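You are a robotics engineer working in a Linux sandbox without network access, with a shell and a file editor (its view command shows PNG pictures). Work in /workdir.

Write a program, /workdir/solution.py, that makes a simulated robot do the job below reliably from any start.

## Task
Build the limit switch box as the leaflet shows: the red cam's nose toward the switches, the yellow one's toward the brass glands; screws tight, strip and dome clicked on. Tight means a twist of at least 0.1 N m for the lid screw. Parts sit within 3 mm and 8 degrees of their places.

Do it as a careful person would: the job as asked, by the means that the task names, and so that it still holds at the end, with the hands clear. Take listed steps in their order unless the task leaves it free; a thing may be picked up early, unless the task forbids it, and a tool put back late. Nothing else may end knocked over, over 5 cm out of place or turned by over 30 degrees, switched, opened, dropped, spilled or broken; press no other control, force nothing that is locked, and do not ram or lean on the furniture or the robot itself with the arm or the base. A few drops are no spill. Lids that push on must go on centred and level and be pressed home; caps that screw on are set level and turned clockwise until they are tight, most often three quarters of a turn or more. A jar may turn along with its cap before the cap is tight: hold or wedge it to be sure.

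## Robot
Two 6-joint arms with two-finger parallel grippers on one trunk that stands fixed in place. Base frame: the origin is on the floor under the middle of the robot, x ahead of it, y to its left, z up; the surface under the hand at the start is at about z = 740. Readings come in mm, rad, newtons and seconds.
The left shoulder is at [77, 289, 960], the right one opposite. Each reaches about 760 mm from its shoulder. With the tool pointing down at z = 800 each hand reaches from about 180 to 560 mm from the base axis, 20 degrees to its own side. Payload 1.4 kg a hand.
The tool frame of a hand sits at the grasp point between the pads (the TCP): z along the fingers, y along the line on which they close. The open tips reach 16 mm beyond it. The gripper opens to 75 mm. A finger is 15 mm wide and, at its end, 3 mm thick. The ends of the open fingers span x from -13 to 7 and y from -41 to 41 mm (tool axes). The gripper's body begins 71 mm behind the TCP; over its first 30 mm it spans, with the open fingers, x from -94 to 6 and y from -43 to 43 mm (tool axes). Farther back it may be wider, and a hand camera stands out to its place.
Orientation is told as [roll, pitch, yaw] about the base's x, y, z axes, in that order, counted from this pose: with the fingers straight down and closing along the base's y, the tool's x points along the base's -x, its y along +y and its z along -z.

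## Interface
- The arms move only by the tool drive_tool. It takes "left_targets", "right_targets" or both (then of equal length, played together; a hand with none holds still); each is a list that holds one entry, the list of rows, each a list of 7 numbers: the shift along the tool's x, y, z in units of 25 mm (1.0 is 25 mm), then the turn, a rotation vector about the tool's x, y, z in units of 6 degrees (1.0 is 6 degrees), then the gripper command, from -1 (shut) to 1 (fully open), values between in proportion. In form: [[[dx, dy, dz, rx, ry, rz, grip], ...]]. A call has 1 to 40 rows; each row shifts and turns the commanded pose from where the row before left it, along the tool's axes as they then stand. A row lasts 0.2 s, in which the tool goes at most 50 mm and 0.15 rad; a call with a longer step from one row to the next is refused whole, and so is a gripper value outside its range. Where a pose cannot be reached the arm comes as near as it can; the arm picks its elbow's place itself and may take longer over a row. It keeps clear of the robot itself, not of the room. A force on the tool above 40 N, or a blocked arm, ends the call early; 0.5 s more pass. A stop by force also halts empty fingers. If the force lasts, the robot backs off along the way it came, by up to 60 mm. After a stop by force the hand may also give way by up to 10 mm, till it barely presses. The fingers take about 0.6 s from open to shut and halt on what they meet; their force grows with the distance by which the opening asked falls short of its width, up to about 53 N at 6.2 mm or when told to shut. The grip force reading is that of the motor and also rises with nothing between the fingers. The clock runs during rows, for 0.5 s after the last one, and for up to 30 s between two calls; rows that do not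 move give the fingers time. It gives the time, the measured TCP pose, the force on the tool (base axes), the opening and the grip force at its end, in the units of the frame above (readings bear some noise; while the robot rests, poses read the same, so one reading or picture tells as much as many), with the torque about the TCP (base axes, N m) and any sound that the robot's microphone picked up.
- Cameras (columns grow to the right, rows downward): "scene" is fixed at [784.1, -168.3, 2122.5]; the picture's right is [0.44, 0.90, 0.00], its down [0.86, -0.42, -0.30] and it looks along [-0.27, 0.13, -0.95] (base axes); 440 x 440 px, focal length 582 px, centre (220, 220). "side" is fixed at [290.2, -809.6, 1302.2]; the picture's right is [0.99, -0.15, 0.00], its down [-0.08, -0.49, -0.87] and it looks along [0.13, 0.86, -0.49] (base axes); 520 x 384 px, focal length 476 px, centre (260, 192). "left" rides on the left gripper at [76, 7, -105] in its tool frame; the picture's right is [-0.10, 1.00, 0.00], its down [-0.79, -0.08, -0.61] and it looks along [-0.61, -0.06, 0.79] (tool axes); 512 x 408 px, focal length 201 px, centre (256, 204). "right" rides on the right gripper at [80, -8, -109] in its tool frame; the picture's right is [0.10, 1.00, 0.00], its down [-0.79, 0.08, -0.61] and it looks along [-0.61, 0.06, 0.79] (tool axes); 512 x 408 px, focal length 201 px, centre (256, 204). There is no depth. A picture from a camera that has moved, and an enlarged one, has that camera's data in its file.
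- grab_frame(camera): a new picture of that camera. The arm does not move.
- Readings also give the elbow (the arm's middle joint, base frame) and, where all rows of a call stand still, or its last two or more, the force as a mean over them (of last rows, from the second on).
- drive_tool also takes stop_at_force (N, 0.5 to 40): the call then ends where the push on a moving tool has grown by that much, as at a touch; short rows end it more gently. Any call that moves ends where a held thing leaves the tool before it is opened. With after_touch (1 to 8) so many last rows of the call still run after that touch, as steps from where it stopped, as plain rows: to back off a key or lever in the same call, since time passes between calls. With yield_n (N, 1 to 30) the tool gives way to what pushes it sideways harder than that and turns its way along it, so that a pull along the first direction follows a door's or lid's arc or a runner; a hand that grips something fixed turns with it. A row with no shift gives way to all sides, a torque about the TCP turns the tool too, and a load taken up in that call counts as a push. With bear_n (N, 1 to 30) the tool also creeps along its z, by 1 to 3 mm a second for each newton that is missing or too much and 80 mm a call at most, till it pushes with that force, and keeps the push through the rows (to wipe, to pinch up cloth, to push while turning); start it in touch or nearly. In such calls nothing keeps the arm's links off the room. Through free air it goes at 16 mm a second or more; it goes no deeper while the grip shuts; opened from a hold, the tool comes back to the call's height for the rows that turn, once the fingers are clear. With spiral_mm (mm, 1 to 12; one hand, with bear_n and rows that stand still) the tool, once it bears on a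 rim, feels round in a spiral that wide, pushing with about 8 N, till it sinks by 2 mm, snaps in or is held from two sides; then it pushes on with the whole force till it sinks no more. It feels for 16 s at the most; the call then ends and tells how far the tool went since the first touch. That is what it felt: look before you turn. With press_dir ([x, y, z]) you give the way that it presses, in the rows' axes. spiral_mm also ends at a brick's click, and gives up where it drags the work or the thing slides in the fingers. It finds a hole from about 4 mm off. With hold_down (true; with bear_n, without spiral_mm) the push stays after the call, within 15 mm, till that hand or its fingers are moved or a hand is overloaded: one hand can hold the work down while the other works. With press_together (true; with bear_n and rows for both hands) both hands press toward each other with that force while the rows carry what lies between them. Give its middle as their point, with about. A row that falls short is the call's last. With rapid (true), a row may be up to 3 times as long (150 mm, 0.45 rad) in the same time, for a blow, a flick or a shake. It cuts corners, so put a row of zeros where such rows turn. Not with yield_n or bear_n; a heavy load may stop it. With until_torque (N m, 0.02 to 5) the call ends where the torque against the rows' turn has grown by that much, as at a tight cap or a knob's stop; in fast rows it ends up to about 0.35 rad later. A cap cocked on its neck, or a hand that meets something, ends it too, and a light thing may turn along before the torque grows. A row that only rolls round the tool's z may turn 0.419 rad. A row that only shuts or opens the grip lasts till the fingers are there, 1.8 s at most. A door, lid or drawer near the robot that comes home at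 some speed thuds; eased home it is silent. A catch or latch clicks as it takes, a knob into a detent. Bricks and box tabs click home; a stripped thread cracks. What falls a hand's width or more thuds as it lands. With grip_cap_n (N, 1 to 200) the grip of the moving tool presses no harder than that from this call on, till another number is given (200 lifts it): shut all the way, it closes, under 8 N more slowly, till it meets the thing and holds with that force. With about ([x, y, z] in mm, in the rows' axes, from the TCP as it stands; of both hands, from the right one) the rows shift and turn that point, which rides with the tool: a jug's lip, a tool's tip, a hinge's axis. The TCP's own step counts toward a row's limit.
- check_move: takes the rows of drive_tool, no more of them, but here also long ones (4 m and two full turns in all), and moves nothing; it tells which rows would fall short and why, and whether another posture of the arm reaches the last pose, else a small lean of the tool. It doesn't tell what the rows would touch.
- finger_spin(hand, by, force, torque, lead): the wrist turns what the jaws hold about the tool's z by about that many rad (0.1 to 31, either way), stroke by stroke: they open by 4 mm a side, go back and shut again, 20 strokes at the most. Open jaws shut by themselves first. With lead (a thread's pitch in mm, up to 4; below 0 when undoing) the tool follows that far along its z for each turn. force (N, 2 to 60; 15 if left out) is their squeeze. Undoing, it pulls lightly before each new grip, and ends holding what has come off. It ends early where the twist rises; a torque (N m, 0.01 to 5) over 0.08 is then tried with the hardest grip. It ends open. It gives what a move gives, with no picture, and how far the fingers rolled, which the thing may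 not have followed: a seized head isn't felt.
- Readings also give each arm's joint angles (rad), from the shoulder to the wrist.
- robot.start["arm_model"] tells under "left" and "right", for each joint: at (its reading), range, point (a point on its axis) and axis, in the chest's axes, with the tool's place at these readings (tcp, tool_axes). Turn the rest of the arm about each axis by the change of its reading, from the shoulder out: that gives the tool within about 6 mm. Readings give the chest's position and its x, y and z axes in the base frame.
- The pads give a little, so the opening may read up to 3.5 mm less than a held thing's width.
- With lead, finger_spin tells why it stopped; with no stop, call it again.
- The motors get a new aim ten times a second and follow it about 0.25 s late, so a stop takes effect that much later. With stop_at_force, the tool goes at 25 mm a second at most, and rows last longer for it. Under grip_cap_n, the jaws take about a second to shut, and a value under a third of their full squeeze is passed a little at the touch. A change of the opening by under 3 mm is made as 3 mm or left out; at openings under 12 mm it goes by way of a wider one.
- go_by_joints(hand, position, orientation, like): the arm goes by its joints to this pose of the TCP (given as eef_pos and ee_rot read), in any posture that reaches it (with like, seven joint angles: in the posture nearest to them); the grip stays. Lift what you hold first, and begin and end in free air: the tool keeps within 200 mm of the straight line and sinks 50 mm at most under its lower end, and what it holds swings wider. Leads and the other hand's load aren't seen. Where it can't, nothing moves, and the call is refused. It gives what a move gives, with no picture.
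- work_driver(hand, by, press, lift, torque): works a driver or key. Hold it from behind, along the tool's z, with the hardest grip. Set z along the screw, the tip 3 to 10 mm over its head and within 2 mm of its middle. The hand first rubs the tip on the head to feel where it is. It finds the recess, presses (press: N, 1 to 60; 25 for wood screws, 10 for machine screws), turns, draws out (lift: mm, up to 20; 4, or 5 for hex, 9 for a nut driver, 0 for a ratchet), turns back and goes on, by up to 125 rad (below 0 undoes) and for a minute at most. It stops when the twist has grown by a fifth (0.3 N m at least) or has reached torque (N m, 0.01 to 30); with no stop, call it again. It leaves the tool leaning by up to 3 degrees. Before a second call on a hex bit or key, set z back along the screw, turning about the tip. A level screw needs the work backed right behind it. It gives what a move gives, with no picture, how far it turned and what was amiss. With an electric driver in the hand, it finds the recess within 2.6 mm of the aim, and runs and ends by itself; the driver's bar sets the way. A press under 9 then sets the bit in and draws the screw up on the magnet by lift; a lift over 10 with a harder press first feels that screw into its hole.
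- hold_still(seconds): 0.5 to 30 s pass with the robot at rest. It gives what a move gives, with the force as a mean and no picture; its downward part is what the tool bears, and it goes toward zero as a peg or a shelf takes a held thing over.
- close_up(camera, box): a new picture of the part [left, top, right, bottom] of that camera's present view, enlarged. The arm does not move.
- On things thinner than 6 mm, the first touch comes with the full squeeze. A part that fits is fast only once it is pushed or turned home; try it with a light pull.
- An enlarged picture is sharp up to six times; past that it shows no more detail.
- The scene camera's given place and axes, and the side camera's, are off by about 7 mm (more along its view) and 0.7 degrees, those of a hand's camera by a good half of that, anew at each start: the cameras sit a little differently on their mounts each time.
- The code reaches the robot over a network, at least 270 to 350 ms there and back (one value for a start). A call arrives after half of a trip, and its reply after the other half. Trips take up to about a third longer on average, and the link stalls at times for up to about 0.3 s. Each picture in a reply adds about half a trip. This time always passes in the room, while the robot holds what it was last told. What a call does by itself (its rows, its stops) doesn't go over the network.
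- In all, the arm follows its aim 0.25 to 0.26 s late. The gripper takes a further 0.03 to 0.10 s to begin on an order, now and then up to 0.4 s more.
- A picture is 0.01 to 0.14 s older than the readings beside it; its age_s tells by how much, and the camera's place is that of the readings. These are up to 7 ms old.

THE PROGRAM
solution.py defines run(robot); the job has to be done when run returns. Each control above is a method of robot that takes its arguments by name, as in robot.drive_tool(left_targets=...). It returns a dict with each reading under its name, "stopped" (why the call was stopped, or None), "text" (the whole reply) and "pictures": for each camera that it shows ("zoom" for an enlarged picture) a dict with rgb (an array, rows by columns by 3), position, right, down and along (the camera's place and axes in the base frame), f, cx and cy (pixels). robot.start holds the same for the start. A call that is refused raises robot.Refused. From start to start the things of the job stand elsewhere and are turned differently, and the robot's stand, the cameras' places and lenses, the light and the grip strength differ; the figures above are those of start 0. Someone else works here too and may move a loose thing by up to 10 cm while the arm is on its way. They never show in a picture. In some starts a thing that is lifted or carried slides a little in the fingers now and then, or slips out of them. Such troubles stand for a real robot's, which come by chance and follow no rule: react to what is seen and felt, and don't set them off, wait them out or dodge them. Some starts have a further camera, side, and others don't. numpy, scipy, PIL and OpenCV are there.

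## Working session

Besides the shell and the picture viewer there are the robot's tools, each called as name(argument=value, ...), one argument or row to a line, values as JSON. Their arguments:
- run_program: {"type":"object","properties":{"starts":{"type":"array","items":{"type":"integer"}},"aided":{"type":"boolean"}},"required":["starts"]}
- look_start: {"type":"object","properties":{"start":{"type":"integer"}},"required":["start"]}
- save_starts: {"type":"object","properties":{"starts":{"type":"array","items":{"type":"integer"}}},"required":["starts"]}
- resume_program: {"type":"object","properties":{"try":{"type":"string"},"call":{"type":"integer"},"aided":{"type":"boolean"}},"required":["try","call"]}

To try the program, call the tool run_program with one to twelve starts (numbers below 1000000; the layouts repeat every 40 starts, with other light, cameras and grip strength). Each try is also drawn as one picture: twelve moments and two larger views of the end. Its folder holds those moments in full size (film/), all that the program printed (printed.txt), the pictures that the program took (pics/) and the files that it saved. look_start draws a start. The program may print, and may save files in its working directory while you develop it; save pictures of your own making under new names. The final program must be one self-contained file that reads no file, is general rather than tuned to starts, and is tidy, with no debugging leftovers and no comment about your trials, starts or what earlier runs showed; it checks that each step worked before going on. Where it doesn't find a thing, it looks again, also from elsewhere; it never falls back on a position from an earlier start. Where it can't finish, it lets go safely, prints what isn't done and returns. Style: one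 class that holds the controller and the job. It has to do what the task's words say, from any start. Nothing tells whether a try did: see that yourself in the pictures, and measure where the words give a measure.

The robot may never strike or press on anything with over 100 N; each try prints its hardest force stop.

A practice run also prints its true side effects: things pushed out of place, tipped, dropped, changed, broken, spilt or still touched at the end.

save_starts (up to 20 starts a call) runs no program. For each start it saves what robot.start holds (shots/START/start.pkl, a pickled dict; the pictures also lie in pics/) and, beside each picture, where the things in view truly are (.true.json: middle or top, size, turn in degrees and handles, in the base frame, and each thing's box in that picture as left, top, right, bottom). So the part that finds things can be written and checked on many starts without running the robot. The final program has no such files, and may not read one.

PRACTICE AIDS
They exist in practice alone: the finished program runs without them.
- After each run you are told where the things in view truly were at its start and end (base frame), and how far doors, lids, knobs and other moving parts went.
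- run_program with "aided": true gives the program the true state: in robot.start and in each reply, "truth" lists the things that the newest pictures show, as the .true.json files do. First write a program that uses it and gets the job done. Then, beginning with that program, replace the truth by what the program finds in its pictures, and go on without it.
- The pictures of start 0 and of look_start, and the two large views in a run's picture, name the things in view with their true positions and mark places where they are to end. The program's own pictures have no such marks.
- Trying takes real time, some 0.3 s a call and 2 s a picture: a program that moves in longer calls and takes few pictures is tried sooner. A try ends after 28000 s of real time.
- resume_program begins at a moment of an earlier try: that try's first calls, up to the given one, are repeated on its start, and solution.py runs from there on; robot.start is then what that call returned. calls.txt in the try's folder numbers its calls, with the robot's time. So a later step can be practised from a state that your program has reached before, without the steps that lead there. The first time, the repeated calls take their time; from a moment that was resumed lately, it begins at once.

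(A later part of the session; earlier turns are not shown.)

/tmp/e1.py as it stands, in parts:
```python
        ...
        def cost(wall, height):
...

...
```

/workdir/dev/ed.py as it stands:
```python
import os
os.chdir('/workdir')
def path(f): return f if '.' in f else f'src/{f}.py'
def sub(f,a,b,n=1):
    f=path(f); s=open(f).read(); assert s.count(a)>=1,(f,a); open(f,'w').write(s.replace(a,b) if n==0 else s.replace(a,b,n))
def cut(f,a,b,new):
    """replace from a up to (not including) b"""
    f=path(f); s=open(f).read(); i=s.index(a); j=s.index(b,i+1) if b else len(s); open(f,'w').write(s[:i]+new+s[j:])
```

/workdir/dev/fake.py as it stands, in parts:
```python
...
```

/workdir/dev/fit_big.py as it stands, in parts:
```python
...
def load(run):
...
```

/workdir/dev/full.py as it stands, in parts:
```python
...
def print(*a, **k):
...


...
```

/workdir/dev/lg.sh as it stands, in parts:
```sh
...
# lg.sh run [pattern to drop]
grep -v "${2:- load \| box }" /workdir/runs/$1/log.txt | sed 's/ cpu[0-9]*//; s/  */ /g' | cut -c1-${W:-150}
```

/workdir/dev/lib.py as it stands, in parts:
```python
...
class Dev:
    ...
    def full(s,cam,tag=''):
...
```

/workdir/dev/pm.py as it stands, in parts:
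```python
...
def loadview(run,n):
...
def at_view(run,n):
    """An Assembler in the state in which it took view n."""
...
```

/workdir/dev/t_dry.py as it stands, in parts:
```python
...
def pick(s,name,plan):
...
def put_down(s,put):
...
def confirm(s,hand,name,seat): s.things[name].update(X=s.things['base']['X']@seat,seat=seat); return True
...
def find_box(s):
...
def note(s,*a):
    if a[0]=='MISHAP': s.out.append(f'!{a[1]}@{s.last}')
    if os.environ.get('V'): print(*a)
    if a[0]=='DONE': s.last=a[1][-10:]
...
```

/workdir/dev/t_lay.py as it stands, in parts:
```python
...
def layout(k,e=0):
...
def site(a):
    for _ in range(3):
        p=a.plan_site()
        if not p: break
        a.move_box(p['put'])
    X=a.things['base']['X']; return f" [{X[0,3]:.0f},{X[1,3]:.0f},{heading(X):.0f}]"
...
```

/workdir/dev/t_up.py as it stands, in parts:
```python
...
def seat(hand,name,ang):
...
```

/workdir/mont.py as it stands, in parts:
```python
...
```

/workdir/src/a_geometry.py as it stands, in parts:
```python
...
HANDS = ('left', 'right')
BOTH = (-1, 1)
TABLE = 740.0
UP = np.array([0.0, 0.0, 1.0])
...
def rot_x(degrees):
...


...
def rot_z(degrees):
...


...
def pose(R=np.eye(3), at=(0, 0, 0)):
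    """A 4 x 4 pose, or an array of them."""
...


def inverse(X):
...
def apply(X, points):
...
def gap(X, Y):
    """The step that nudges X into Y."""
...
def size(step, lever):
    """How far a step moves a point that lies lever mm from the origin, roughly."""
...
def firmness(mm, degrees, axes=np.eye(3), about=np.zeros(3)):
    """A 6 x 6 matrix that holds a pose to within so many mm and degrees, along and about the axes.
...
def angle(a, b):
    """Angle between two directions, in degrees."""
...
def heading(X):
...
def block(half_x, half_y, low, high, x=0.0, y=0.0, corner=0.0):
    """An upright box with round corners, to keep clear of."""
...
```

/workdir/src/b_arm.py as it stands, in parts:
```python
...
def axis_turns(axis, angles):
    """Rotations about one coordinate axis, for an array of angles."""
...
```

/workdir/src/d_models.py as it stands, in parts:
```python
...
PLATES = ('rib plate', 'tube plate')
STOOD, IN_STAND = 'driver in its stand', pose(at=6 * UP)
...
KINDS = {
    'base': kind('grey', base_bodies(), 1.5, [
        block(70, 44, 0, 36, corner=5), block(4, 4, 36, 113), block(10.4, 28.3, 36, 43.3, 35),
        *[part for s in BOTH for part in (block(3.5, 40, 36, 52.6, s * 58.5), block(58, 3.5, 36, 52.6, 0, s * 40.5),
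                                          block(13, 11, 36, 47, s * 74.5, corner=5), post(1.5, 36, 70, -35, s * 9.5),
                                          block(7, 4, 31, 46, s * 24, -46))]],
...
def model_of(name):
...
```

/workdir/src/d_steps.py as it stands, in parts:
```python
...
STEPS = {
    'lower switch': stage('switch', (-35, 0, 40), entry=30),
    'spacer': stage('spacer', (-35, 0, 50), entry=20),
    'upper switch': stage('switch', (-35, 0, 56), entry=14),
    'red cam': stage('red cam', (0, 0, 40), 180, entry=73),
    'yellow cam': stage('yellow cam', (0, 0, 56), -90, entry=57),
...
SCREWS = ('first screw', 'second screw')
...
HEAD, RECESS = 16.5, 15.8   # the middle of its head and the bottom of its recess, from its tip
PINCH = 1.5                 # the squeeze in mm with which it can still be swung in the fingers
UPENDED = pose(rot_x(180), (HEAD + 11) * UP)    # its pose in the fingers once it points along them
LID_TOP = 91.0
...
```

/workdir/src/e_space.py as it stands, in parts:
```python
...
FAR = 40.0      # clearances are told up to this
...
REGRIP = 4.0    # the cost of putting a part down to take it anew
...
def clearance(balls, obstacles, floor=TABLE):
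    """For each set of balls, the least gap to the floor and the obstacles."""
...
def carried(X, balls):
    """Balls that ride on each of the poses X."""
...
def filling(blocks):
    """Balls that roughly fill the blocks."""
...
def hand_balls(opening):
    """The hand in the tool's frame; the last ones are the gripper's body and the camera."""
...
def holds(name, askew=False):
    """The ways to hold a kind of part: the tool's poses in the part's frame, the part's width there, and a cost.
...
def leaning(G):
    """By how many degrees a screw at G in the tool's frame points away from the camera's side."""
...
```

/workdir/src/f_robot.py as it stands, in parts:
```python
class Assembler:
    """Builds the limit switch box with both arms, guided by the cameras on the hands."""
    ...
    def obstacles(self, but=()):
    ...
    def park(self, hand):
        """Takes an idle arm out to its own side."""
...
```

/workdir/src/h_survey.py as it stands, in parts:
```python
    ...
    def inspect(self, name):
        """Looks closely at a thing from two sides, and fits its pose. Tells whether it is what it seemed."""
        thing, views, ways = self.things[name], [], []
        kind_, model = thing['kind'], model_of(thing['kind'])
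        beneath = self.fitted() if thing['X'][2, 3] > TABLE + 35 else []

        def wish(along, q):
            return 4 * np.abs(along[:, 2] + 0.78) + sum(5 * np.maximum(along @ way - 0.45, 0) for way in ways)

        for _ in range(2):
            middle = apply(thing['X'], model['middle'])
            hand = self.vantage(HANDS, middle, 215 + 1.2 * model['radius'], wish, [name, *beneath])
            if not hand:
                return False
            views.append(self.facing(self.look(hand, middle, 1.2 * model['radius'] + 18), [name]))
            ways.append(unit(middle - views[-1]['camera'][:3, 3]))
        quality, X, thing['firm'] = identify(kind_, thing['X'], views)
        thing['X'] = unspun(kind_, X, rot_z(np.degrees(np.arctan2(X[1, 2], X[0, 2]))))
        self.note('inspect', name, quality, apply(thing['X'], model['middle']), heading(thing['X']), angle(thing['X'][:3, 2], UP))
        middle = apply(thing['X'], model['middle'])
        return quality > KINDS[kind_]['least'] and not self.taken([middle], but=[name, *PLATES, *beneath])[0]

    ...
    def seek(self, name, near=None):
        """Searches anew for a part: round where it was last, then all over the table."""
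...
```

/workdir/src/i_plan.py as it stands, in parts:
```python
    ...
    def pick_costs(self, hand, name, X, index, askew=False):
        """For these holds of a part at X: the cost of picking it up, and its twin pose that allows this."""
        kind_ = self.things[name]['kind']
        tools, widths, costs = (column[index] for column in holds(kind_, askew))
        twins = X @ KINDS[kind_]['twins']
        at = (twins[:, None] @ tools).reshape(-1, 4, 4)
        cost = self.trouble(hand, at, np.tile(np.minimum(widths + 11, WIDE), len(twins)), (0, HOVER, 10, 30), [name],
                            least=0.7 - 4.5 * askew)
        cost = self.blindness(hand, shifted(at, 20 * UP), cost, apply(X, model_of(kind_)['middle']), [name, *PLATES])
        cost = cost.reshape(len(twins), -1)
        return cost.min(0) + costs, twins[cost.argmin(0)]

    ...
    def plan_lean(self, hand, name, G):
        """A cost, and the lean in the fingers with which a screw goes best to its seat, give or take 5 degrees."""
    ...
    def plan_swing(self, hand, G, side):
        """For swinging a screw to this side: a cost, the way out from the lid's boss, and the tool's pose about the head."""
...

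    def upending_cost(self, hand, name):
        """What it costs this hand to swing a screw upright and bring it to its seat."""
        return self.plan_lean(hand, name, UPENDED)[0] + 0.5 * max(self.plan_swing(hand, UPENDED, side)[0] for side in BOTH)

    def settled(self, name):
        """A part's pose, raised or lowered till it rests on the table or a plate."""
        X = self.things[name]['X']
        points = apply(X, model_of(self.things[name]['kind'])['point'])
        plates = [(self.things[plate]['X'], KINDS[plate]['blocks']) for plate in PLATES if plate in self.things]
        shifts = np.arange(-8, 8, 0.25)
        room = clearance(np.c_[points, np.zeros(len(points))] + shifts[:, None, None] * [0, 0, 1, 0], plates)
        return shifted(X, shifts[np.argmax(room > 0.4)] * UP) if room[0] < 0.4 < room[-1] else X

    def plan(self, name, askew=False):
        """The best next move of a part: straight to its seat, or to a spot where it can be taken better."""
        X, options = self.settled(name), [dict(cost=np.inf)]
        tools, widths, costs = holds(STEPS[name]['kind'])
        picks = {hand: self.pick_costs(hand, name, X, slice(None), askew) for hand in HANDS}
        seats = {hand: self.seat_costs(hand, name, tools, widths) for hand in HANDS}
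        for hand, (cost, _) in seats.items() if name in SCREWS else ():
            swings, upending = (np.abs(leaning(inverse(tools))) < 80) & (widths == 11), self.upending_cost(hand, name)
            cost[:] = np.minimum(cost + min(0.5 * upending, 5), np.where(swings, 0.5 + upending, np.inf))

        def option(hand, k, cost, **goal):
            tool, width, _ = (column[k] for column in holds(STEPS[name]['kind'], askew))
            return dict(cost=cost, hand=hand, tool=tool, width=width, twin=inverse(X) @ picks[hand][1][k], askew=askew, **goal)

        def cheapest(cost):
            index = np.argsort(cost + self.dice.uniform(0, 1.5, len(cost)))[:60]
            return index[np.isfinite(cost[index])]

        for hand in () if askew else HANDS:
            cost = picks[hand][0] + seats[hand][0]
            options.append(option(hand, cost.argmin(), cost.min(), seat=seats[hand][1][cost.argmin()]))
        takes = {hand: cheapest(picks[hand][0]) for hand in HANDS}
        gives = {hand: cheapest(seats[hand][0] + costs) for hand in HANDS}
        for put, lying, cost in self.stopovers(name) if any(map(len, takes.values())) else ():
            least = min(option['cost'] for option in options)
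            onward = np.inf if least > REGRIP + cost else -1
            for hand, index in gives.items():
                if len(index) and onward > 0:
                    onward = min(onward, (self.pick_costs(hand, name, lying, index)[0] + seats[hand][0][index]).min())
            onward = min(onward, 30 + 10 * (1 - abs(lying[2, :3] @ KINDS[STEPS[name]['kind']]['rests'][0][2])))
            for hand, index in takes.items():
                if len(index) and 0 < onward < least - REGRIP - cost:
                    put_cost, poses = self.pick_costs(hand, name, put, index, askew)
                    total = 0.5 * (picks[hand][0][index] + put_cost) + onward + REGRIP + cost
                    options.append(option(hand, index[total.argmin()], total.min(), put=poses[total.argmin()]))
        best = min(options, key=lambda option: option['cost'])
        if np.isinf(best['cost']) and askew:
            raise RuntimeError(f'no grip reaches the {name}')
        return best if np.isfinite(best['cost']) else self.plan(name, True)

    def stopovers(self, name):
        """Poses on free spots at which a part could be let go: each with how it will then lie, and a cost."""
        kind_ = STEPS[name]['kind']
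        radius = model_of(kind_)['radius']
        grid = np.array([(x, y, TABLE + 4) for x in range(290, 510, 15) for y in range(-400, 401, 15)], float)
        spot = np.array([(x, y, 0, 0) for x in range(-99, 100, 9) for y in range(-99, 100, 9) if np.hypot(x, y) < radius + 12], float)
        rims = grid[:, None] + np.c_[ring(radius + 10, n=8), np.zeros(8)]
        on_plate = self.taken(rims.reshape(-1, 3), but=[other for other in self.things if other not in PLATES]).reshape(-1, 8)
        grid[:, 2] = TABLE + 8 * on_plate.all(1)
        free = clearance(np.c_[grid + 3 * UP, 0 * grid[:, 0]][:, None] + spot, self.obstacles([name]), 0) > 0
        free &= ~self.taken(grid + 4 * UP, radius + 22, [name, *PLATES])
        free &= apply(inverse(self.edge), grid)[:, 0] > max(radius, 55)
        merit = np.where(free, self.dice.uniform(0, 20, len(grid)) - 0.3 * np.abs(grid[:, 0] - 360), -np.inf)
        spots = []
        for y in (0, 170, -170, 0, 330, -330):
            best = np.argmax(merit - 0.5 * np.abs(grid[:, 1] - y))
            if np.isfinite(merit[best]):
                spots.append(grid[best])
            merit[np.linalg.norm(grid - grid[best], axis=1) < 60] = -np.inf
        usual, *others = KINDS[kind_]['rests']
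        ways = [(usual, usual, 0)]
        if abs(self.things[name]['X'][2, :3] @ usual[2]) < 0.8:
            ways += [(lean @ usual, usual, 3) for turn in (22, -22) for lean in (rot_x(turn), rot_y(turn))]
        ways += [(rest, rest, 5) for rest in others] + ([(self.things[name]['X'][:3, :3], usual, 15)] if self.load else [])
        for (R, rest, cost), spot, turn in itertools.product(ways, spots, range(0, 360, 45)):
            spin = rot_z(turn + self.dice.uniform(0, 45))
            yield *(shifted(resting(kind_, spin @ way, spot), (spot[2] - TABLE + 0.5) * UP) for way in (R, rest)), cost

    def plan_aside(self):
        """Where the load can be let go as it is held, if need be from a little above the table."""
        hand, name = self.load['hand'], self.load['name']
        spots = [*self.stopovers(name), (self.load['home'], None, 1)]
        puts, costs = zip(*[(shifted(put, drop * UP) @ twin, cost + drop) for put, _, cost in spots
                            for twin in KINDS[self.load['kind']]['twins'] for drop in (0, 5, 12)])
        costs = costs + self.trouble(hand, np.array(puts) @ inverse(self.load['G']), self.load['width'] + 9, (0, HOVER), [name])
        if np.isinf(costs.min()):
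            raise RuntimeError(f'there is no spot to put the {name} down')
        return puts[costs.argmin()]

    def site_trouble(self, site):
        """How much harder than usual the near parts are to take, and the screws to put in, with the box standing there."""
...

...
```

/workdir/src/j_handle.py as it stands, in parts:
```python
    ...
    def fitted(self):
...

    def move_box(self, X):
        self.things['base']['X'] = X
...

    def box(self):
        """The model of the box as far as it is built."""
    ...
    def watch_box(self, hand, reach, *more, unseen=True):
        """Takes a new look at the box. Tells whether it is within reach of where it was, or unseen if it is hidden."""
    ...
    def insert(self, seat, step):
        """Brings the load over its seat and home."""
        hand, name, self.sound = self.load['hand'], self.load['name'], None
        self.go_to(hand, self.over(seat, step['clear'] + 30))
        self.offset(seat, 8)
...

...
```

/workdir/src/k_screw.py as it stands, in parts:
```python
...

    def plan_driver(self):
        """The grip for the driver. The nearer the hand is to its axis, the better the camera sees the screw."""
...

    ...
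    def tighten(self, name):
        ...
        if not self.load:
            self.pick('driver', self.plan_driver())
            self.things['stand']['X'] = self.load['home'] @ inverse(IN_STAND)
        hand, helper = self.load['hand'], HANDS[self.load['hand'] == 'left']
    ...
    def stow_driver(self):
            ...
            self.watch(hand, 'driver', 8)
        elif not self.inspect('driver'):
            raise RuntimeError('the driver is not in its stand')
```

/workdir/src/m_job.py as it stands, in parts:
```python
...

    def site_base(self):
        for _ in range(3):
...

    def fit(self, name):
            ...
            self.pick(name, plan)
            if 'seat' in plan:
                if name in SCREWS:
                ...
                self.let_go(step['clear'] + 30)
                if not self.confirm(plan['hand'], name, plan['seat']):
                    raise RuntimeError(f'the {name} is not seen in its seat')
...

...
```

View /tmp/v.png

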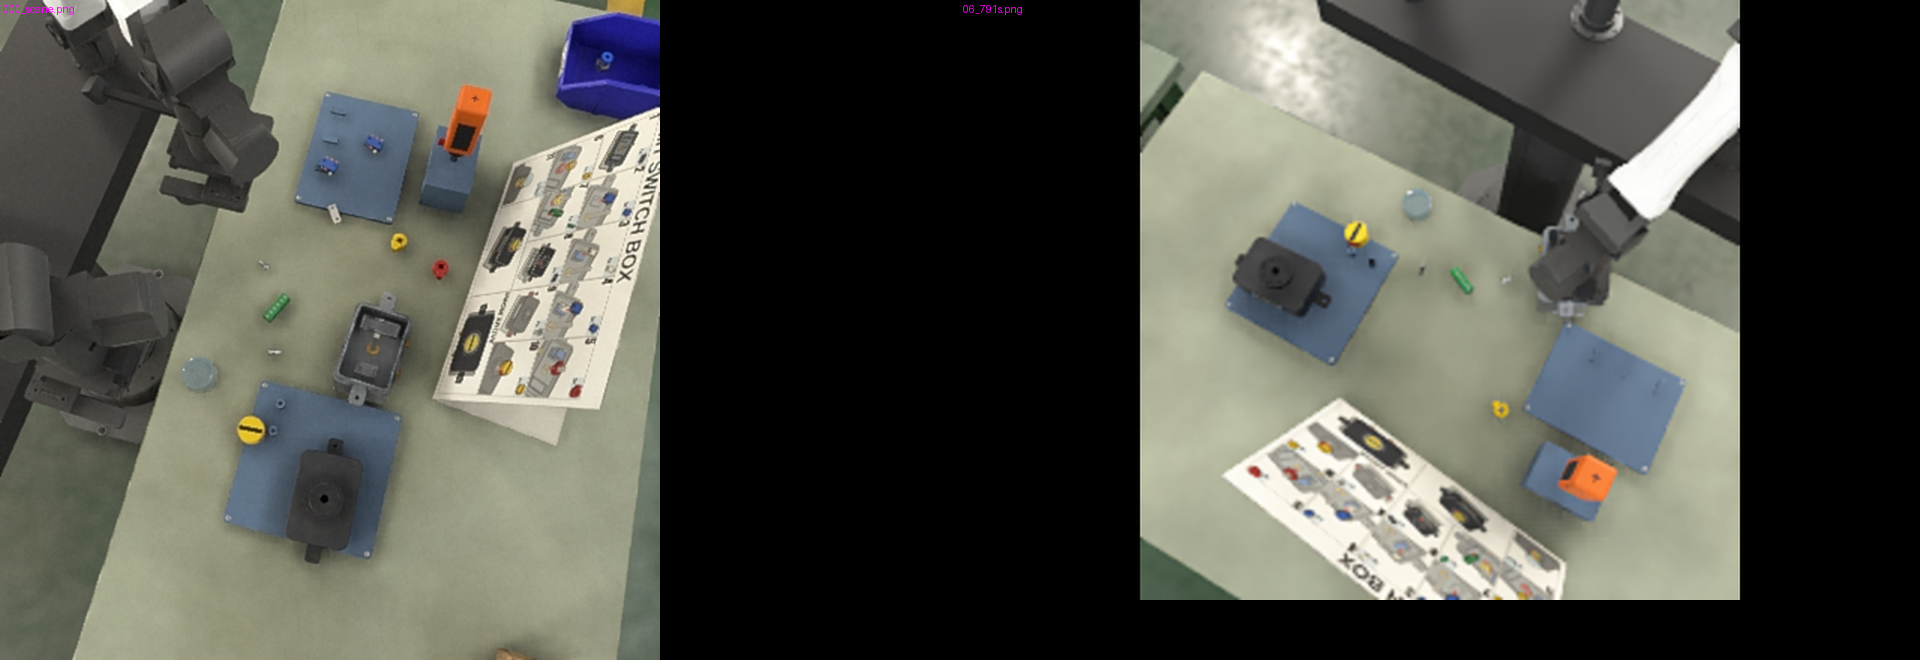

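```bash
cd /workdir/dev; cat > e_tmp.py <<'EOF'
from ed import *
cut('i_plan',"    def site_trouble(",None,'''    def site_trouble(self, site, cleared):
        """How much harder than usual the near parts are to take, and the screws to put in, with the box standing there."""
        known, self.things = self.things, {name: dict(thing) for name, thing in self.things.items() if name not in cleared}
        self.move_box(site)
        near = [name for name in self.loose() if size(gap(site, self.things[name]['X']), 0) < 180]
        costs = [min(self.pick_costs(hand, name, self.settled(name), slice(1, None, 3))[0].min() for hand in HANDS) for name in near]
        self.things['lid'] = dict(kind='lid', X=site @ STEPS['lid']['seat'])
        costs += [2 * min(self.upending_cost(hand, name) for hand in HANDS) - 1 for name in SCREWS]
        self.things = known
        return np.clip(np.array(costs) - 3, 0, [4] * len(near) + [12, 12]).sum()

    def sites(self):
        """Where the base stands and could stand: poses, costs, and for each the parts that are in the way."""
        X, loose = self.things['base']['X'], self.loose()
        x, y, turn = np.array([(*X[:2, 3], heading(X)), *itertools.product(
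            range(290, 481, 10), range(-170, 211, 10), (10, 25, 40, 55, 190, 205, 220, 235))]).T
        sites = pose(axis_turns(2, np.radians(turn)), np.c_[x, y, np.full(len(x), TABLE)])
        foot = carried(sites, np.array([(a, b, 4, 0) for a in range(-70, 71, 20) for b in (-42, 0, 42)], float))
        bulk = carried(sites, filling(np.array([block(88, 50, 0, 32)])))
        overhang = np.maximum(-apply(inverse(self.edge), foot[..., :3])[..., 0].min(1), 0)
        rooms = np.array([clearance(bulk, self.obstacles(set(self.things) - {name}), 0) for name in loose]).T
        in_way = (rooms < 12) & (np.arange(len(sites)) > 0)[:, None]
        room = np.minimum(np.where(in_way, FAR, rooms).min(1), clearance(bulk, self.obstacles(['base', *STEPS, *PLATES]), 0))
        costs = ((x - 375) / 70) ** 2 + ((y - 60) / 130) ** 2 + (((turn + 62) % 180 - 90) / 22) ** 2
        costs += 3 * (1 - room / FAR) ** 2 + (overhang / 12) ** 2 + 2.5 * in_way.sum(1)
        costs[1:][((room < 10) | (overhang > 25) | (clearance(foot, self.obstacles(['base', *STEPS]), 0) < 8))[1:]] = np.inf
        return sites, costs, [list(itertools.compress(loose, row)) for row in in_way]

    def plan_site(self):
        """A move of the base to where both arms can work on it; None if it stands well."""
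        X, (sites, costs, in_way) = self.things['base']['X'], self.sites()
        cost_at = functools.cache(lambda k: costs[k] + self.site_trouble(sites[k], in_way[k]))
        worth = cost_at(0) - 1.5 + 10 * (angle(X[:3, 2], UP) > 2.5)
        better, best = np.argsort(costs)[:(costs < worth).sum()], dict(cost=np.inf)
        tools, widths, _ = holds('base')
        for hand in HANDS if len(better) else ():
            picks = self.pick_costs(hand, 'base', X, slice(None))[0]
            index = np.flatnonzero(picks < picks.min() + 4)
            for k in better[np.unique((len(better) * np.linspace(0, 0.999, 60) ** 3).astype(int))] if len(index) else ():
                move = 0.3 * (picks[index] + self.pick_costs(hand, 'base', sites[k], index)[0])
                if costs[k] + move.min() < best['cost'] - 0.3 and cost_at(k) < min(worth, best['cost'] - move.min()):
                    best = dict(cost=cost_at(k) + move.min(), hand=hand, tool=tools[index[move.argmin()]], width=widths[0],
                                twin=np.eye(4), put=sites[k], in_way=in_way[k])
        self.note('SITE', cost_at(0), best['cost'], X[:2, 3], heading(X), best.get('put', X)[:2, 3], heading(best.get('put', X)), best.get('in_way'))
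        return best if 'put' in best else None
''')
sub('j_handle',"    def move_box(",'''    def loose(self):
        return [name for name in STEPS if name in self.things and 'seat' not in self.things[name]]

    def move_box(''')
sub('i_plan','''    def plan(self, name, askew=False):
        """The best next move of a part: straight to its seat, or to a spot where it can be taken better."""''','''    def plan(self, name, site=None, askew=False):
        """The best next move of a part: to its seat, or to a spot where it can be taken better; or else away from this site."""''')
sub('i_plan',"for hand in () if askew else HANDS:","for hand in HANDS if site is None and not askew else ():")
sub('i_plan',"in self.stopovers(name) if any","in self.stopovers(name, site) if any")
sub('i_plan',"self.plan(name, True)","self.plan(name, site, True)")
sub('i_plan',"def stopovers(self, name):","def stopovers(self, name, site=None):")
sub('i_plan',"        merit = np.where(free,","        if site is not None:\n            free &= np.linalg.norm(grid - site[:3, 3], axis=1) > radius + 140\n        merit = np.where(free,")
cut('m_job',"    def site_base(","            if 'seat' in plan:",'''    def take(self, name, site=None):
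        """Picks a part up, after a new look if a hand has been at it. Returns the plan for it."""
        if name not in self.things:
            self.seek(name)
        elif name in self.tried:
            near = apply(self.things[name]['X'], model_of(STEPS[name]['kind'])['middle'])
            if not self.inspect(name):
                self.seek(name, near)
        self.tried.add(name)
        plan = self.plan(name, site)
        self.note('PLAN', name, plan['hand'], plan['cost'], 'put' in plan, plan['width'], angle((plan.get('seat', plan.get('put')) @ plan['tool'])[:3, 2], -UP))
        self.pick(name, plan)
        return plan

    def site_base(self):
        """Sets the base where both arms can work on it, after moving the parts that lie there."""
        for _ in range(6):
            plan = self.plan_site()
            if not plan:
                return
            for name in plan['in_way']:
                self.put_down(self.take(name, plan['put'])['put'])
            if not plan['in_way']:
                self.things['base']['firm'] = firmness(2, 1)
                self.pick('base', plan)
                self.put_down(plan['put'])
                if not self.watch_box(plan['hand'], 8):
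                    raise RuntimeError('the base does not stand where it was put')

    def fit(self, name):
        """Takes a part to its seat, by way of the table where it has to be gripped anew."""
        step = STEPS[name]

        def is_home(hand, seat):
            return (self.sound == 'snap' or not step['click']) and self.confirm(hand, name, seat)

        if name in self.things and self.on_box(name) and is_home(self.find_box(), step['seat']):
            return
        for _ in range(5):
            self.sound = None
            plan = self.take(name)
''')
sub('m_job',"if not self.confirm(plan['hand'], name, plan['seat']):","if not is_home(plan['hand'], plan['seat']):")
sub('j_handle',"hand, name, self.sound = self.load['hand'], self.load['name'], None\n        self.go_to","hand, name = self.load['hand'], self.load['name']\n        self.go_to")
sub('j_handle',"    def move_box(",'''    def on_box(self, name):
        """Whether a thing was last known to be on or over the box."""
        x, y, z = apply(inverse(self.things['base']['X']), self.things[name]['X'][:3, 3])
        return abs(x) < 95 and abs(y) < 50 and z > 25

    def move_box(''')
sub('h_survey',"self.fitted() if thing['X'][2, 3] > TABLE + 35 else []","self.fitted() if self.on_box(name) else []")
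sub('dev/t_lay.py',"        a.move_box(p['put'])","        for n in p['in_way']: a.things[n]['X']=a.plan(n,p['put'])['put']\n        if not p['in_way']: a.move_box(p['put'])")
sub('dev/t_dry.py',"    if os.environ","    if a[0]=='SITE' and np.isfinite(a[2]): s.out.append(f\"[{a[1]:.1f}>{a[2]:.1f} {a[5][0]:.0f},{a[5][1]:.0f} {','.join(a[7])}]\")\n    if os.environ")
EOF
python3 e_tmp.py; export OMP_NUM_THREADS=1 OPENBLAS_NUM_THREADS=1; nohup python3 t_dry.py 31 $(seq 40 2 78) > /tmp/dryA.txt 2>&1 &
nohup python3 t_dry.py $(seq 1 2 39) > /tmp/dryB.txt 2>&1 &
sleep 120; cut -c1-300 /tmp/dryA.txt /tmp/dryB.txt; for p in "035_start41 175" "035_start44 799" "035_start50 206" "031_start0 257" "031_start0 354"; do set -- $p; grep -B3 "^\[$2 .*slipped" ../runs/$1/log.txt | sed 's/ cpu[0-9]*//; s/  */ /g' | cut -c1-120; done
```

```text
31 cells21 [42.0>3.3 370,120 second screw] [42.0>0.8 370,120 ] The box is built. vant [66, 0] calls 429 1196s cpu 39s
40 cells21 [29.7>0.6 420,50 ] The box is built. vant [64, 0] calls 409 1139s cpu 35s
42 cells21 [16.9>1.7 440,30 ] The box is built. vant [60, 0] calls 367 1056s cpu 34s
1 cells21 [15.1>1.3 430,60 ] !the second screw sits badly in the fingers@irst screw The box is built. vant [65, 0] calls 409 1148s cpu 35s
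3 cells21 [14.0>1.0 360,-60 ] The box is built. vant [64, 0] calls 407 1122s cpu 47s
 [173] drive_tool {'grip_cap_n': 200} None 
[173 404s] grip base 7.9 8 50.0 [ 0.1 0.1 -0.96]
 [175] drive_tool {} stopped in row 4 (left hand): the held thing left the tool; the commanded pose is now the measured 
[175 409s] MISHAP the base slipped out of the fingers
[796 1660s] load second screw 0.87 0.87 [ 0.08 -0.55 0.74 -0.06 0.76 -1.62]
[798 1665s] load second screw 1.05 1.05 [-0. -0.55 1.05 0.01 -0.23 -1.69]
 [799] drive_tool {} stopped in row 5 (right hand): the held thing left the tool; the commanded pose is now the measured
[799 1668s] MISHAP the second screw slipped out of the fingers
[205 476s] box 0.61 [-0.6 -3.88 -2.91 -1.04 0.39 -0.52] [0.14 0.1 0.17]
[205 476s] OFFSET [-0.47 0.91 61.25 0.46 -3.34 0.34] [0.7, 0.5, 1.8]
 [206] drive_tool {} stopped in row 8 (left hand): the held thing left the tool; the commanded pose is now the measured 
[206 480s] MISHAP the lower switch slipped out of the fingers
 [255] drive_tool {'grip_cap_n': 200} None 
[255 558s] grip base 8.0 8 53.3 [0.72 0.3 0.48]
 [257] drive_tool {} stopped in row 5 (left hand): the held thing left the tool; the commanded pose is now the measured 
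[257 562s] MISHAP the base slipped out of the fingers
 [352] drive_tool {'grip_cap_n': 200} None 
[352 762s] grip base 8.0 8 52.6 [ 0.1 0.34 -0.37]
 [354] drive_tool {} stopped in row 5 (left hand): the held thing left the tool; the commanded pose is now the measured 
[354 766s] MISHAP the base slipped out of the fingers
```

```bash
cd /workdir/dev; cat > e_tmp.py <<'EOF'
from ed import *
cut('i_plan',"    def upending_cost(","    def settled(",'''    def upending_cost(self, hand, name, head=11 * UP):
        """What it costs to swing a screw upright about this place in the fingers, and to bring it to its seat."""
        G = pose(rot_x(180), head + HEAD * UP)
        return self.plan_lean(hand, name, G)[0] + 0.5 * max(self.plan_swing(hand, G, side)[0] for side in BOTH)

''')
sub('i_plan',"""            swings, upending = (np.abs(leaning(inverse(tools))) < 80) & (widths == 11), self.upending_cost(hand, name)
            cost[:] = np.minimum(cost + min(0.5 * upending, 5), np.where(swings, 0.5 + upending, np.inf))
""","""            cost += min(0.5 * self.upending_cost(hand, name), 5)
            swings = (np.abs(leaning(inverse(tools))) < 80) & (widths == 11)
            heads = np.round(inverse(tools) @ [0, 0, HEAD, 1], 1)[:, :3] + 0.0
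            for head in np.unique(heads[swings], axis=0):
                these = swings & (heads == head).all(1)
                cost[these] = np.minimum(cost[these], 0.5 + self.upending_cost(hand, name, head))
""")
cut('d_steps',"UPENDED =","LID_TOP","")
sub('k_screw',"""            self.pick('driver', self.plan_driver())
""","""            if 'driver' in self.tried:
                self.see_driver()
            self.tried.add('driver')
            self.pick('driver', self.plan_driver())
""")
sub('k_screw',"""        elif not self.inspect('driver'):
            raise RuntimeError('the driver is not in its stand')
""","""        else:
            self.see_driver()
""")
sub('k_screw',"    def plan_driver(",'''    def see_driver(self):
        self.things['driver']['X'] = self.things['stand']['X'] @ IN_STAND
        if not self.inspect('driver'):
            raise RuntimeError('the driver is not in its stand')

    def plan_driver(''')
sub('h_survey',"beneath = self.fitted() if self.on_box(name) else []","beneath = self.fitted() if self.on_box(name) else ['stand'] * (name == 'driver')")
EOF
python3 e_tmp.py; export OMP_NUM_THREADS=1 OPENBLAS_NUM_THREADS=1; python3 t_dry.py 1 | cut -c1-300; cat > /tmp/a.py <<'EOF'
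import sys; sys.path.insert(0,'/workdir/dev')
from pm import *
import fake
fake.Assembler.note=lambda s,*a:print(*a)
for s in (81,83,85,89):
    run=f'042_start{s}'; S,n=pickle.load(open(f'/workdir/runs/{run}/state_find_the_driver.pkl','rb'))
    ns=[k for k in sorted(int(f[-8:-4]) for f in glob.glob(f'/workdir/runs/{run}/views/*.pkl')) if k<=n][-2:]
    a,v=at_view(run,n); a.things=S['things']; V=[loadview(run,k) for k in ns]
    a.look=lambda *x:V.pop(0); a.vantage=lambda *x:'left'
    a.things['stand']['X']=a.things['stand']['X']@pose(rot_z(s*7%60))
    a.see_driver()
EOF
python3 /tmp/a.py; sleep 400; cut -c1-300 /tmp/dryA.txt /tmp/dryB.txt | sed 's/cells21//; s/The box is built. vant/OK/'
```

```text
1 cells21 [15.1>1.3 430,60 ] The box is built. vant [62, 0] calls 384 1088s cpu 49s
inspect driver 1.0430261069672324 [542.83 342.55 851.89] 1.680338019414415 0.859889864856592
inspect driver 0.9733257293391407 [508.83 225.46 852.45] -1.053305489675108 0.7771032986030211
inspect driver 0.9907922364100036 [601.33 132.28 853.95] -5.2015925288527365 0.2590240450736395
inspect driver 1.0986876646757249 [640.68 348.11 854.53] -175.4040091503687 0.40149360228821407
31  [42.0>3.3 370,120 second screw] [42.0>0.8 370,120 ] OK [66, 0] calls 429 1196s cpu 39s
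40  [29.7>0.6 420,50 ] OK [64, 0] calls 409 1139s cpu 35s
42  [16.9>1.7 440,30 ] OK [60, 0] calls 367 1056s cpu 34s
44  [12.3>3.2 350,10 strip] [12.3>0.7 350,20 ] OK [66, 0] calls 432 1194s cpu 71s
46  [10.2>2.6 370,-90 ] OK [64, 0] calls 409 1126s cpu 130s
48  [16.4>1.0 370,-50 ] OK [66, 0] calls 432 1186s cpu 39s
50  [41.6>5.3 340,-20 second screw] [41.6>2.6 340,-20 ] OK [64, 0] calls 411 1141s cpu 60s
52  [31.0>6.8 390,-100 ] [6.7>1.2 380,20 ] OK [62, 0] calls 404 1113s cpu 158s
1  [15.1>1.3 430,60 ] !the second screw sits badly in the fingers@irst screw OK [65, 0] calls 409 1148s cpu 35s
3  [14.0>1.0 360,-60 ] OK [64, 0] calls 407 1122s cpu 47s
5  [31.8>3.6 360,-50 drum] [31.8>0.8 370,-40 ] OK [64, 0] calls 406 1127s cpu 55s
7  [30.8>0.5 370,30 ] OK [64, 0] calls 404 1122s cpu 45s
9  [34.6>4.4 420,140 drum] [34.6>0.7 390,150 ] OK [66, 0] calls 431 1203s cpu 46s
11  OK [64, 0] calls 386 1087s cpu 31s
13  [26.2>0.9 370,-50 ] OK [62, 0] calls 387 1085s cpu 40s
15  [16.2>2.0 320,180 ] !no grip takes the strip to its seat@yellow cam !no grip takes the strip to its seat@yellow cam OK [96, 0] calls 747 1922s cpu 224s
```

```bash
cd /workdir/dev; export OMP_NUM_THREADS=1 OPENBLAS_NUM_THREADS=1; cat > /tmp/a.py <<'EOF'
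import sys; sys.path.insert(0,'/workdir/dev')
from t_dry import *
a=layout(15); a.robot.a=a; a.out=[]; a.nv=[0,0]; a.last=''
for n in list(STEPS)[:5]: a.things[n]['seat']=STEPS[n]['seat']
a.move_box(pose(rot_z(25),[320,180,740]))
for h in HANDS: a.park(h)
print({k:t['X'][:2,3].round().tolist() for k,t in a.things.items() if 'seat' not in t}); print(a.things['strip']['X'])
for k in range(6):
    t0=time.time(); p=a.take('strip'); 
    X=p.get('put',p.get('seat'))
    print(p['hand'],round(p['cost'],1),p['width'],'put' in p,'pick tilt',round(angle((a.load['home']@p['tool'])[:3,2],-UP)),'put tilt',round(angle((X@p['tool'])[:3,2],-UP)),X[2,:3].round(2),X[:3,3].round(),round(time.time()-t0))
    if 'seat' in p: break
    a.put_down(p['put']); print('   ',a.things['strip']['X'][2,:3].round(2))
EOF
python3 /tmp/a.py
```

```text
{'base': [320.0, 180.0], 'stand': [560.0, 390.0], 'driver': [560.0, 390.0], 'rib plate': [410.0, 380.0], 'tube plate': [499.0, -127.0], 'leaflet': [682.0, 60.0], 'strip': [498.0, 472.0], 'lid': [324.0, -43.0], 'first screw': [544.0, 180.0], 'second screw': [394.0, -179.0], 'drum': [498.0, 100.0], 'dome': [410.0, -304.0]}
[[  0.    -0.16   0.99 498.  ]
 [  0.     0.99   0.16 471.73]
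 [ -1.     0.     0.   747.14]
 [  0.     0.     0.     1.  ]]
left 51.9 16 True pick tilt 30 put tilt 30 [-1.  0.  0.] [447. 171. 748.] 19
    [-1.  0.  0.]
left 49.6 48 True pick tilt 0 put tilt 0 [-1.  0.  0.] [447. 173. 748.] 19
    [-1.  0.  0.]
left 49.6 48 True pick tilt 0 put tilt 0 [-1.  0.  0.] [464. 176. 748.] 20
    [-1.  0.  0.]
left 49.6 48 True pick tilt 0 put tilt 0 [-1.  0.  0.] [448. 188. 748.] 21
    [-1.  0.  0.]
left 49.6 48 True pick tilt 0 put tilt 0 [1. 0. 0.] [387.  67. 748.] 21
    [1. 0. 0.]
left 49.6 48 True pick tilt 0 put tilt 0 [1. 0. 0.] [284. 329. 748.] 21
    [1. 0. 0.]
```

```bash
cd /workdir/dev; cat > e_tmp.py <<'EOF'
from ed import *
sub('i_plan',"""        def cheapest(cost):
            index = np.argsort(cost + self.dice.uniform(0, 1.5, len(cost)))[:60]
            return index[np.isfinite(cost[index])]
""",'''        def cheapest(cost, count=60):
            index = np.argsort(cost + self.dice.uniform(0, 1.5, len(cost)))[:count]
            return index[np.isfinite(cost[index])]

        @functools.cache
        def takes(hand, *row):
            """Cheap holds that keep the hand off the table at a pose of the part with this third row."""
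            index = cheapest(picks[hand][0], 500)
            balls = carried(KINDS[kind_]['twins'][:, None] @ holds(kind_, askew)[0][index], hand_balls(0))
            return index[(balls @ [*row[:3], -1]).min(-1).max(0) > TABLE - row[3]][:60]
''')
sub('i_plan',"        takes = {hand: cheapest(picks[hand][0]) for hand in HANDS}\n","")
sub('i_plan',"""        for put, lying, cost in self.stopovers(name, site) if any(map(len, takes.values())) else ():
            least = min(option['cost'] for option in options)
            onward = np.inf if least > REGRIP + cost else -1
            for hand, index in gives.items():
                if len(index) and onward > 0:
                    onward = min(onward, (self.pick_costs(hand, name, lying, index)[0] + seats[hand][0][index]).min())
            onward = min(onward, 30 + 10 * (1 - abs(lying[2, :3] @ KINDS[STEPS[name]['kind']]['rests'][0][2])))
            for hand, index in takes.items():
                if len(index) and 0 < onward < least - REGRIP - cost:
""","""        for put, lying, cost in self.stopovers(name, site):
            least = min(option['cost'] for option in options)
            ways = {hand: takes(hand, *put[2].round(3)) for hand in HANDS}
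            if least < REGRIP + cost or not any(map(len, ways.values())):
                continue
            onward = min([30 + 10 * (1 - abs(lying[2, :3] @ KINDS[kind_]['rests'][0][2])), *(
                (self.pick_costs(hand, name, lying, index)[0] + seats[hand][0][index]).min()
                for hand, index in gives.items() if len(index))])
            for hand, index in ways.items():
                if len(index) and onward < least - REGRIP - cost:
""")
sub('i_plan',"""        X, options = self.settled(name), [dict(cost=np.inf)]
        tools, widths, costs = holds(STEPS[name]['kind'])""","""        kind_, X, options = STEPS[name]['kind'], self.settled(name), [dict(cost=np.inf)]
        tools, widths, costs = holds(kind_)""")
sub('i_plan',"holds(STEPS[name]['kind'], askew))","holds(kind_, askew))")
EOF
python3 e_tmp.py; export OMP_NUM_THREADS=1 OPENBLAS_NUM_THREADS=1; python3 /tmp/a.py; cut -c1-300 /tmp/dryA.txt /tmp/dryB.txt | sed 's/cells21//; s/The box is built. vant/OK/' | awk '($1>52)||($1>15&&$1<40)'
```

```text
{'base': [320.0, 180.0], 'stand': [560.0, 390.0], 'driver': [560.0, 390.0], 'rib plate': [410.0, 380.0], 'tube plate': [499.0, -127.0], 'leaflet': [682.0, 60.0], 'strip': [498.0, 472.0], 'lid': [324.0, -43.0], 'first screw': [544.0, 180.0], 'second screw': [394.0, -179.0], 'drum': [498.0, 100.0], 'dome': [410.0, -304.0]}
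[[  0.    -0.16   0.99 498.  ]
 [  0.     0.99   0.16 471.73]
 [ -1.     0.     0.   747.14]
 [  0.     0.     0.     1.  ]]
left 51.9 16 True pick tilt 30 put tilt 30 [-1.  0.  0.] [404. 315. 756.] 3
    [-1.  0.  0.]
left 50.0 48 True pick tilt 15 put tilt 15 [1. 0. 0.] [284. 330. 748.] 9
    [1. 0. 0.]
left 10.1 48 True pick tilt 15 put tilt 53 [0.37 0.   0.93] [422. 337. 751.] 8
    [ 0. -0.  1.]
left 1.0 48 False pick tilt 0 put tilt 0 [0. 0. 1.] [35.  0. 40.] 1
31  [42.0>3.3 370,120 second screw] [42.0>0.8 370,120 ] OK [66, 0] calls 429 1196s cpu 39s
54  [20.1>0.2 390,90 ] OK [64, 0] calls 408 1129s cpu 47s
56  [17.2>1.2 390,90 ] OK [66, 0] calls 435 1247s cpu 72s
58  [16.4>1.1 430,60 ] OK [64, 0] calls 405 1125s cpu 66s
17  [9.4>3.7 350,-50 first screw] [9.1>0.7 380,-30 ] OK [70, 0] calls 474 1292s cpu 92s
19  [13.3>0.2 380,30 ] OK [64, 0] calls 407 1128s cpu 80s
21  [22.0>0.0 370,60 ] OK [62, 0] calls 385 1060s cpu 45s
```

```bash
cd /workdir; ps aux | grep -v grep | grep -E "python|t_dry" | head; cat /tmp/dryA.txt | tail -30; cat /tmp/dryB.txt | tail -30; wc -l src/*; cat build.sh
```

```text
31 cells21 [42.0>3.3 370,120 second screw] [42.0>0.8 370,120 ] The box is built. vant [66, 0] calls 429 1196s cpu 39s
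40 cells21 [29.7>0.6 420,50 ] The box is built. vant [64, 0] calls 409 1139s cpu 35s
42 cells21 [16.9>1.7 440,30 ] The box is built. vant [60, 0] calls 367 1056s cpu 34s
44 cells21 [12.3>3.2 350,10 strip] [12.3>0.7 350,20 ] The box is built. vant [66, 0] calls 432 1194s cpu 71s
46 cells21 [10.2>2.6 370,-90 ] The box is built. vant [64, 0] calls 409 1126s cpu 130s
48 cells21 [16.4>1.0 370,-50 ] The box is built. vant [66, 0] calls 432 1186s cpu 39s
50 cells21 [41.6>5.3 340,-20 second screw] [41.6>2.6 340,-20 ] The box is built. vant [64, 0] calls 411 1141s cpu 60s
52 cells21 [31.0>6.8 390,-100 ] [6.7>1.2 380,20 ] The box is built. vant [62, 0] calls 404 1113s cpu 158s
54 cells21 [20.1>0.2 390,90 ] The box is built. vant [64, 0] calls 408 1129s cpu 47s
56 cells21 [17.2>1.2 390,90 ] The box is built. vant [66, 0] calls 435 1247s cpu 72s
58 cells21 [16.4>1.1 430,60 ] The box is built. vant [64, 0] calls 405 1125s cpu 66s
1 cells21 [15.1>1.3 430,60 ] !the second screw sits badly in the fingers@irst screw The box is built. vant [65, 0] calls 409 1148s cpu 35s
3 cells21 [14.0>1.0 360,-60 ] The box is built. vant [64, 0] calls 407 1122s cpu 47s
5 cells21 [31.8>3.6 360,-50 drum] [31.8>0.8 370,-40 ] The box is built. vant [64, 0] calls 406 1127s cpu 55s
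7 cells21 [30.8>0.5 370,30 ] The box is built. vant [64, 0] calls 404 1122s cpu 45s
9 cells21 [34.6>4.4 420,140 drum] [34.6>0.7 390,150 ] The box is built. vant [66, 0] calls 431 1203s cpu 46s
11 cells21 The box is built. vant [64, 0] calls 386 1087s cpu 31s
13 cells21 [26.2>0.9 370,-50 ] The box is built. vant [62, 0] calls 387 1085s cpu 40s
15 cells21 [16.2>2.0 320,180 ] !no grip takes the strip to its seat@yellow cam !no grip takes the strip to its seat@yellow cam The box is built. vant [96, 0] calls 747 1922s cpu 224s
17 cells21 [9.4>3.7 350,-50 first screw] [9.1>0.7 380,-30 ] The box is built. vant [70, 0] calls 474 1292s cpu 92s
19 cells21 [13.3>0.2 380,30 ] The box is built. vant [64, 0] calls 407 1128s cpu 80s
21 cells21 [22.0>0.0 370,60 ] The box is built. vant [62, 0] calls 385 1060s cpu 45s
23 cells21 [12.9>1.3 340,-30 ] The box is built. vant [62, 0] calls 384 1051s cpu 45s
   385 src/a_geometry.py
   143 src/b_arm.py
   125 src/c_search.py
   214 src/d_models.py
    35 src/d_steps.py
   202 src/e_space.py
   180 src/e_tfind.py
   229 src/f_robot.py
   114 src/g_sight.py
   139 src/h_survey.py
   233 src/i_plan.py
   301 src/j_handle.py
   121 src/k_screw.py
   155 src/m_job.py
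  2576 total
#!/bin/bash
# build.sh [experiment]: dev build, or the final file with no argument
cd /workdir
if [ -z "$1" ]; then cat src/[a-y]_*.py | grep -v 'self\.note(' > solution.py; else cat src/[a-y]_*.py dev/tail.py dev/$1.py > solution.py; fi
python3 -c "import ast;ast.parse(open('/workdir/solution.py').read())"
```

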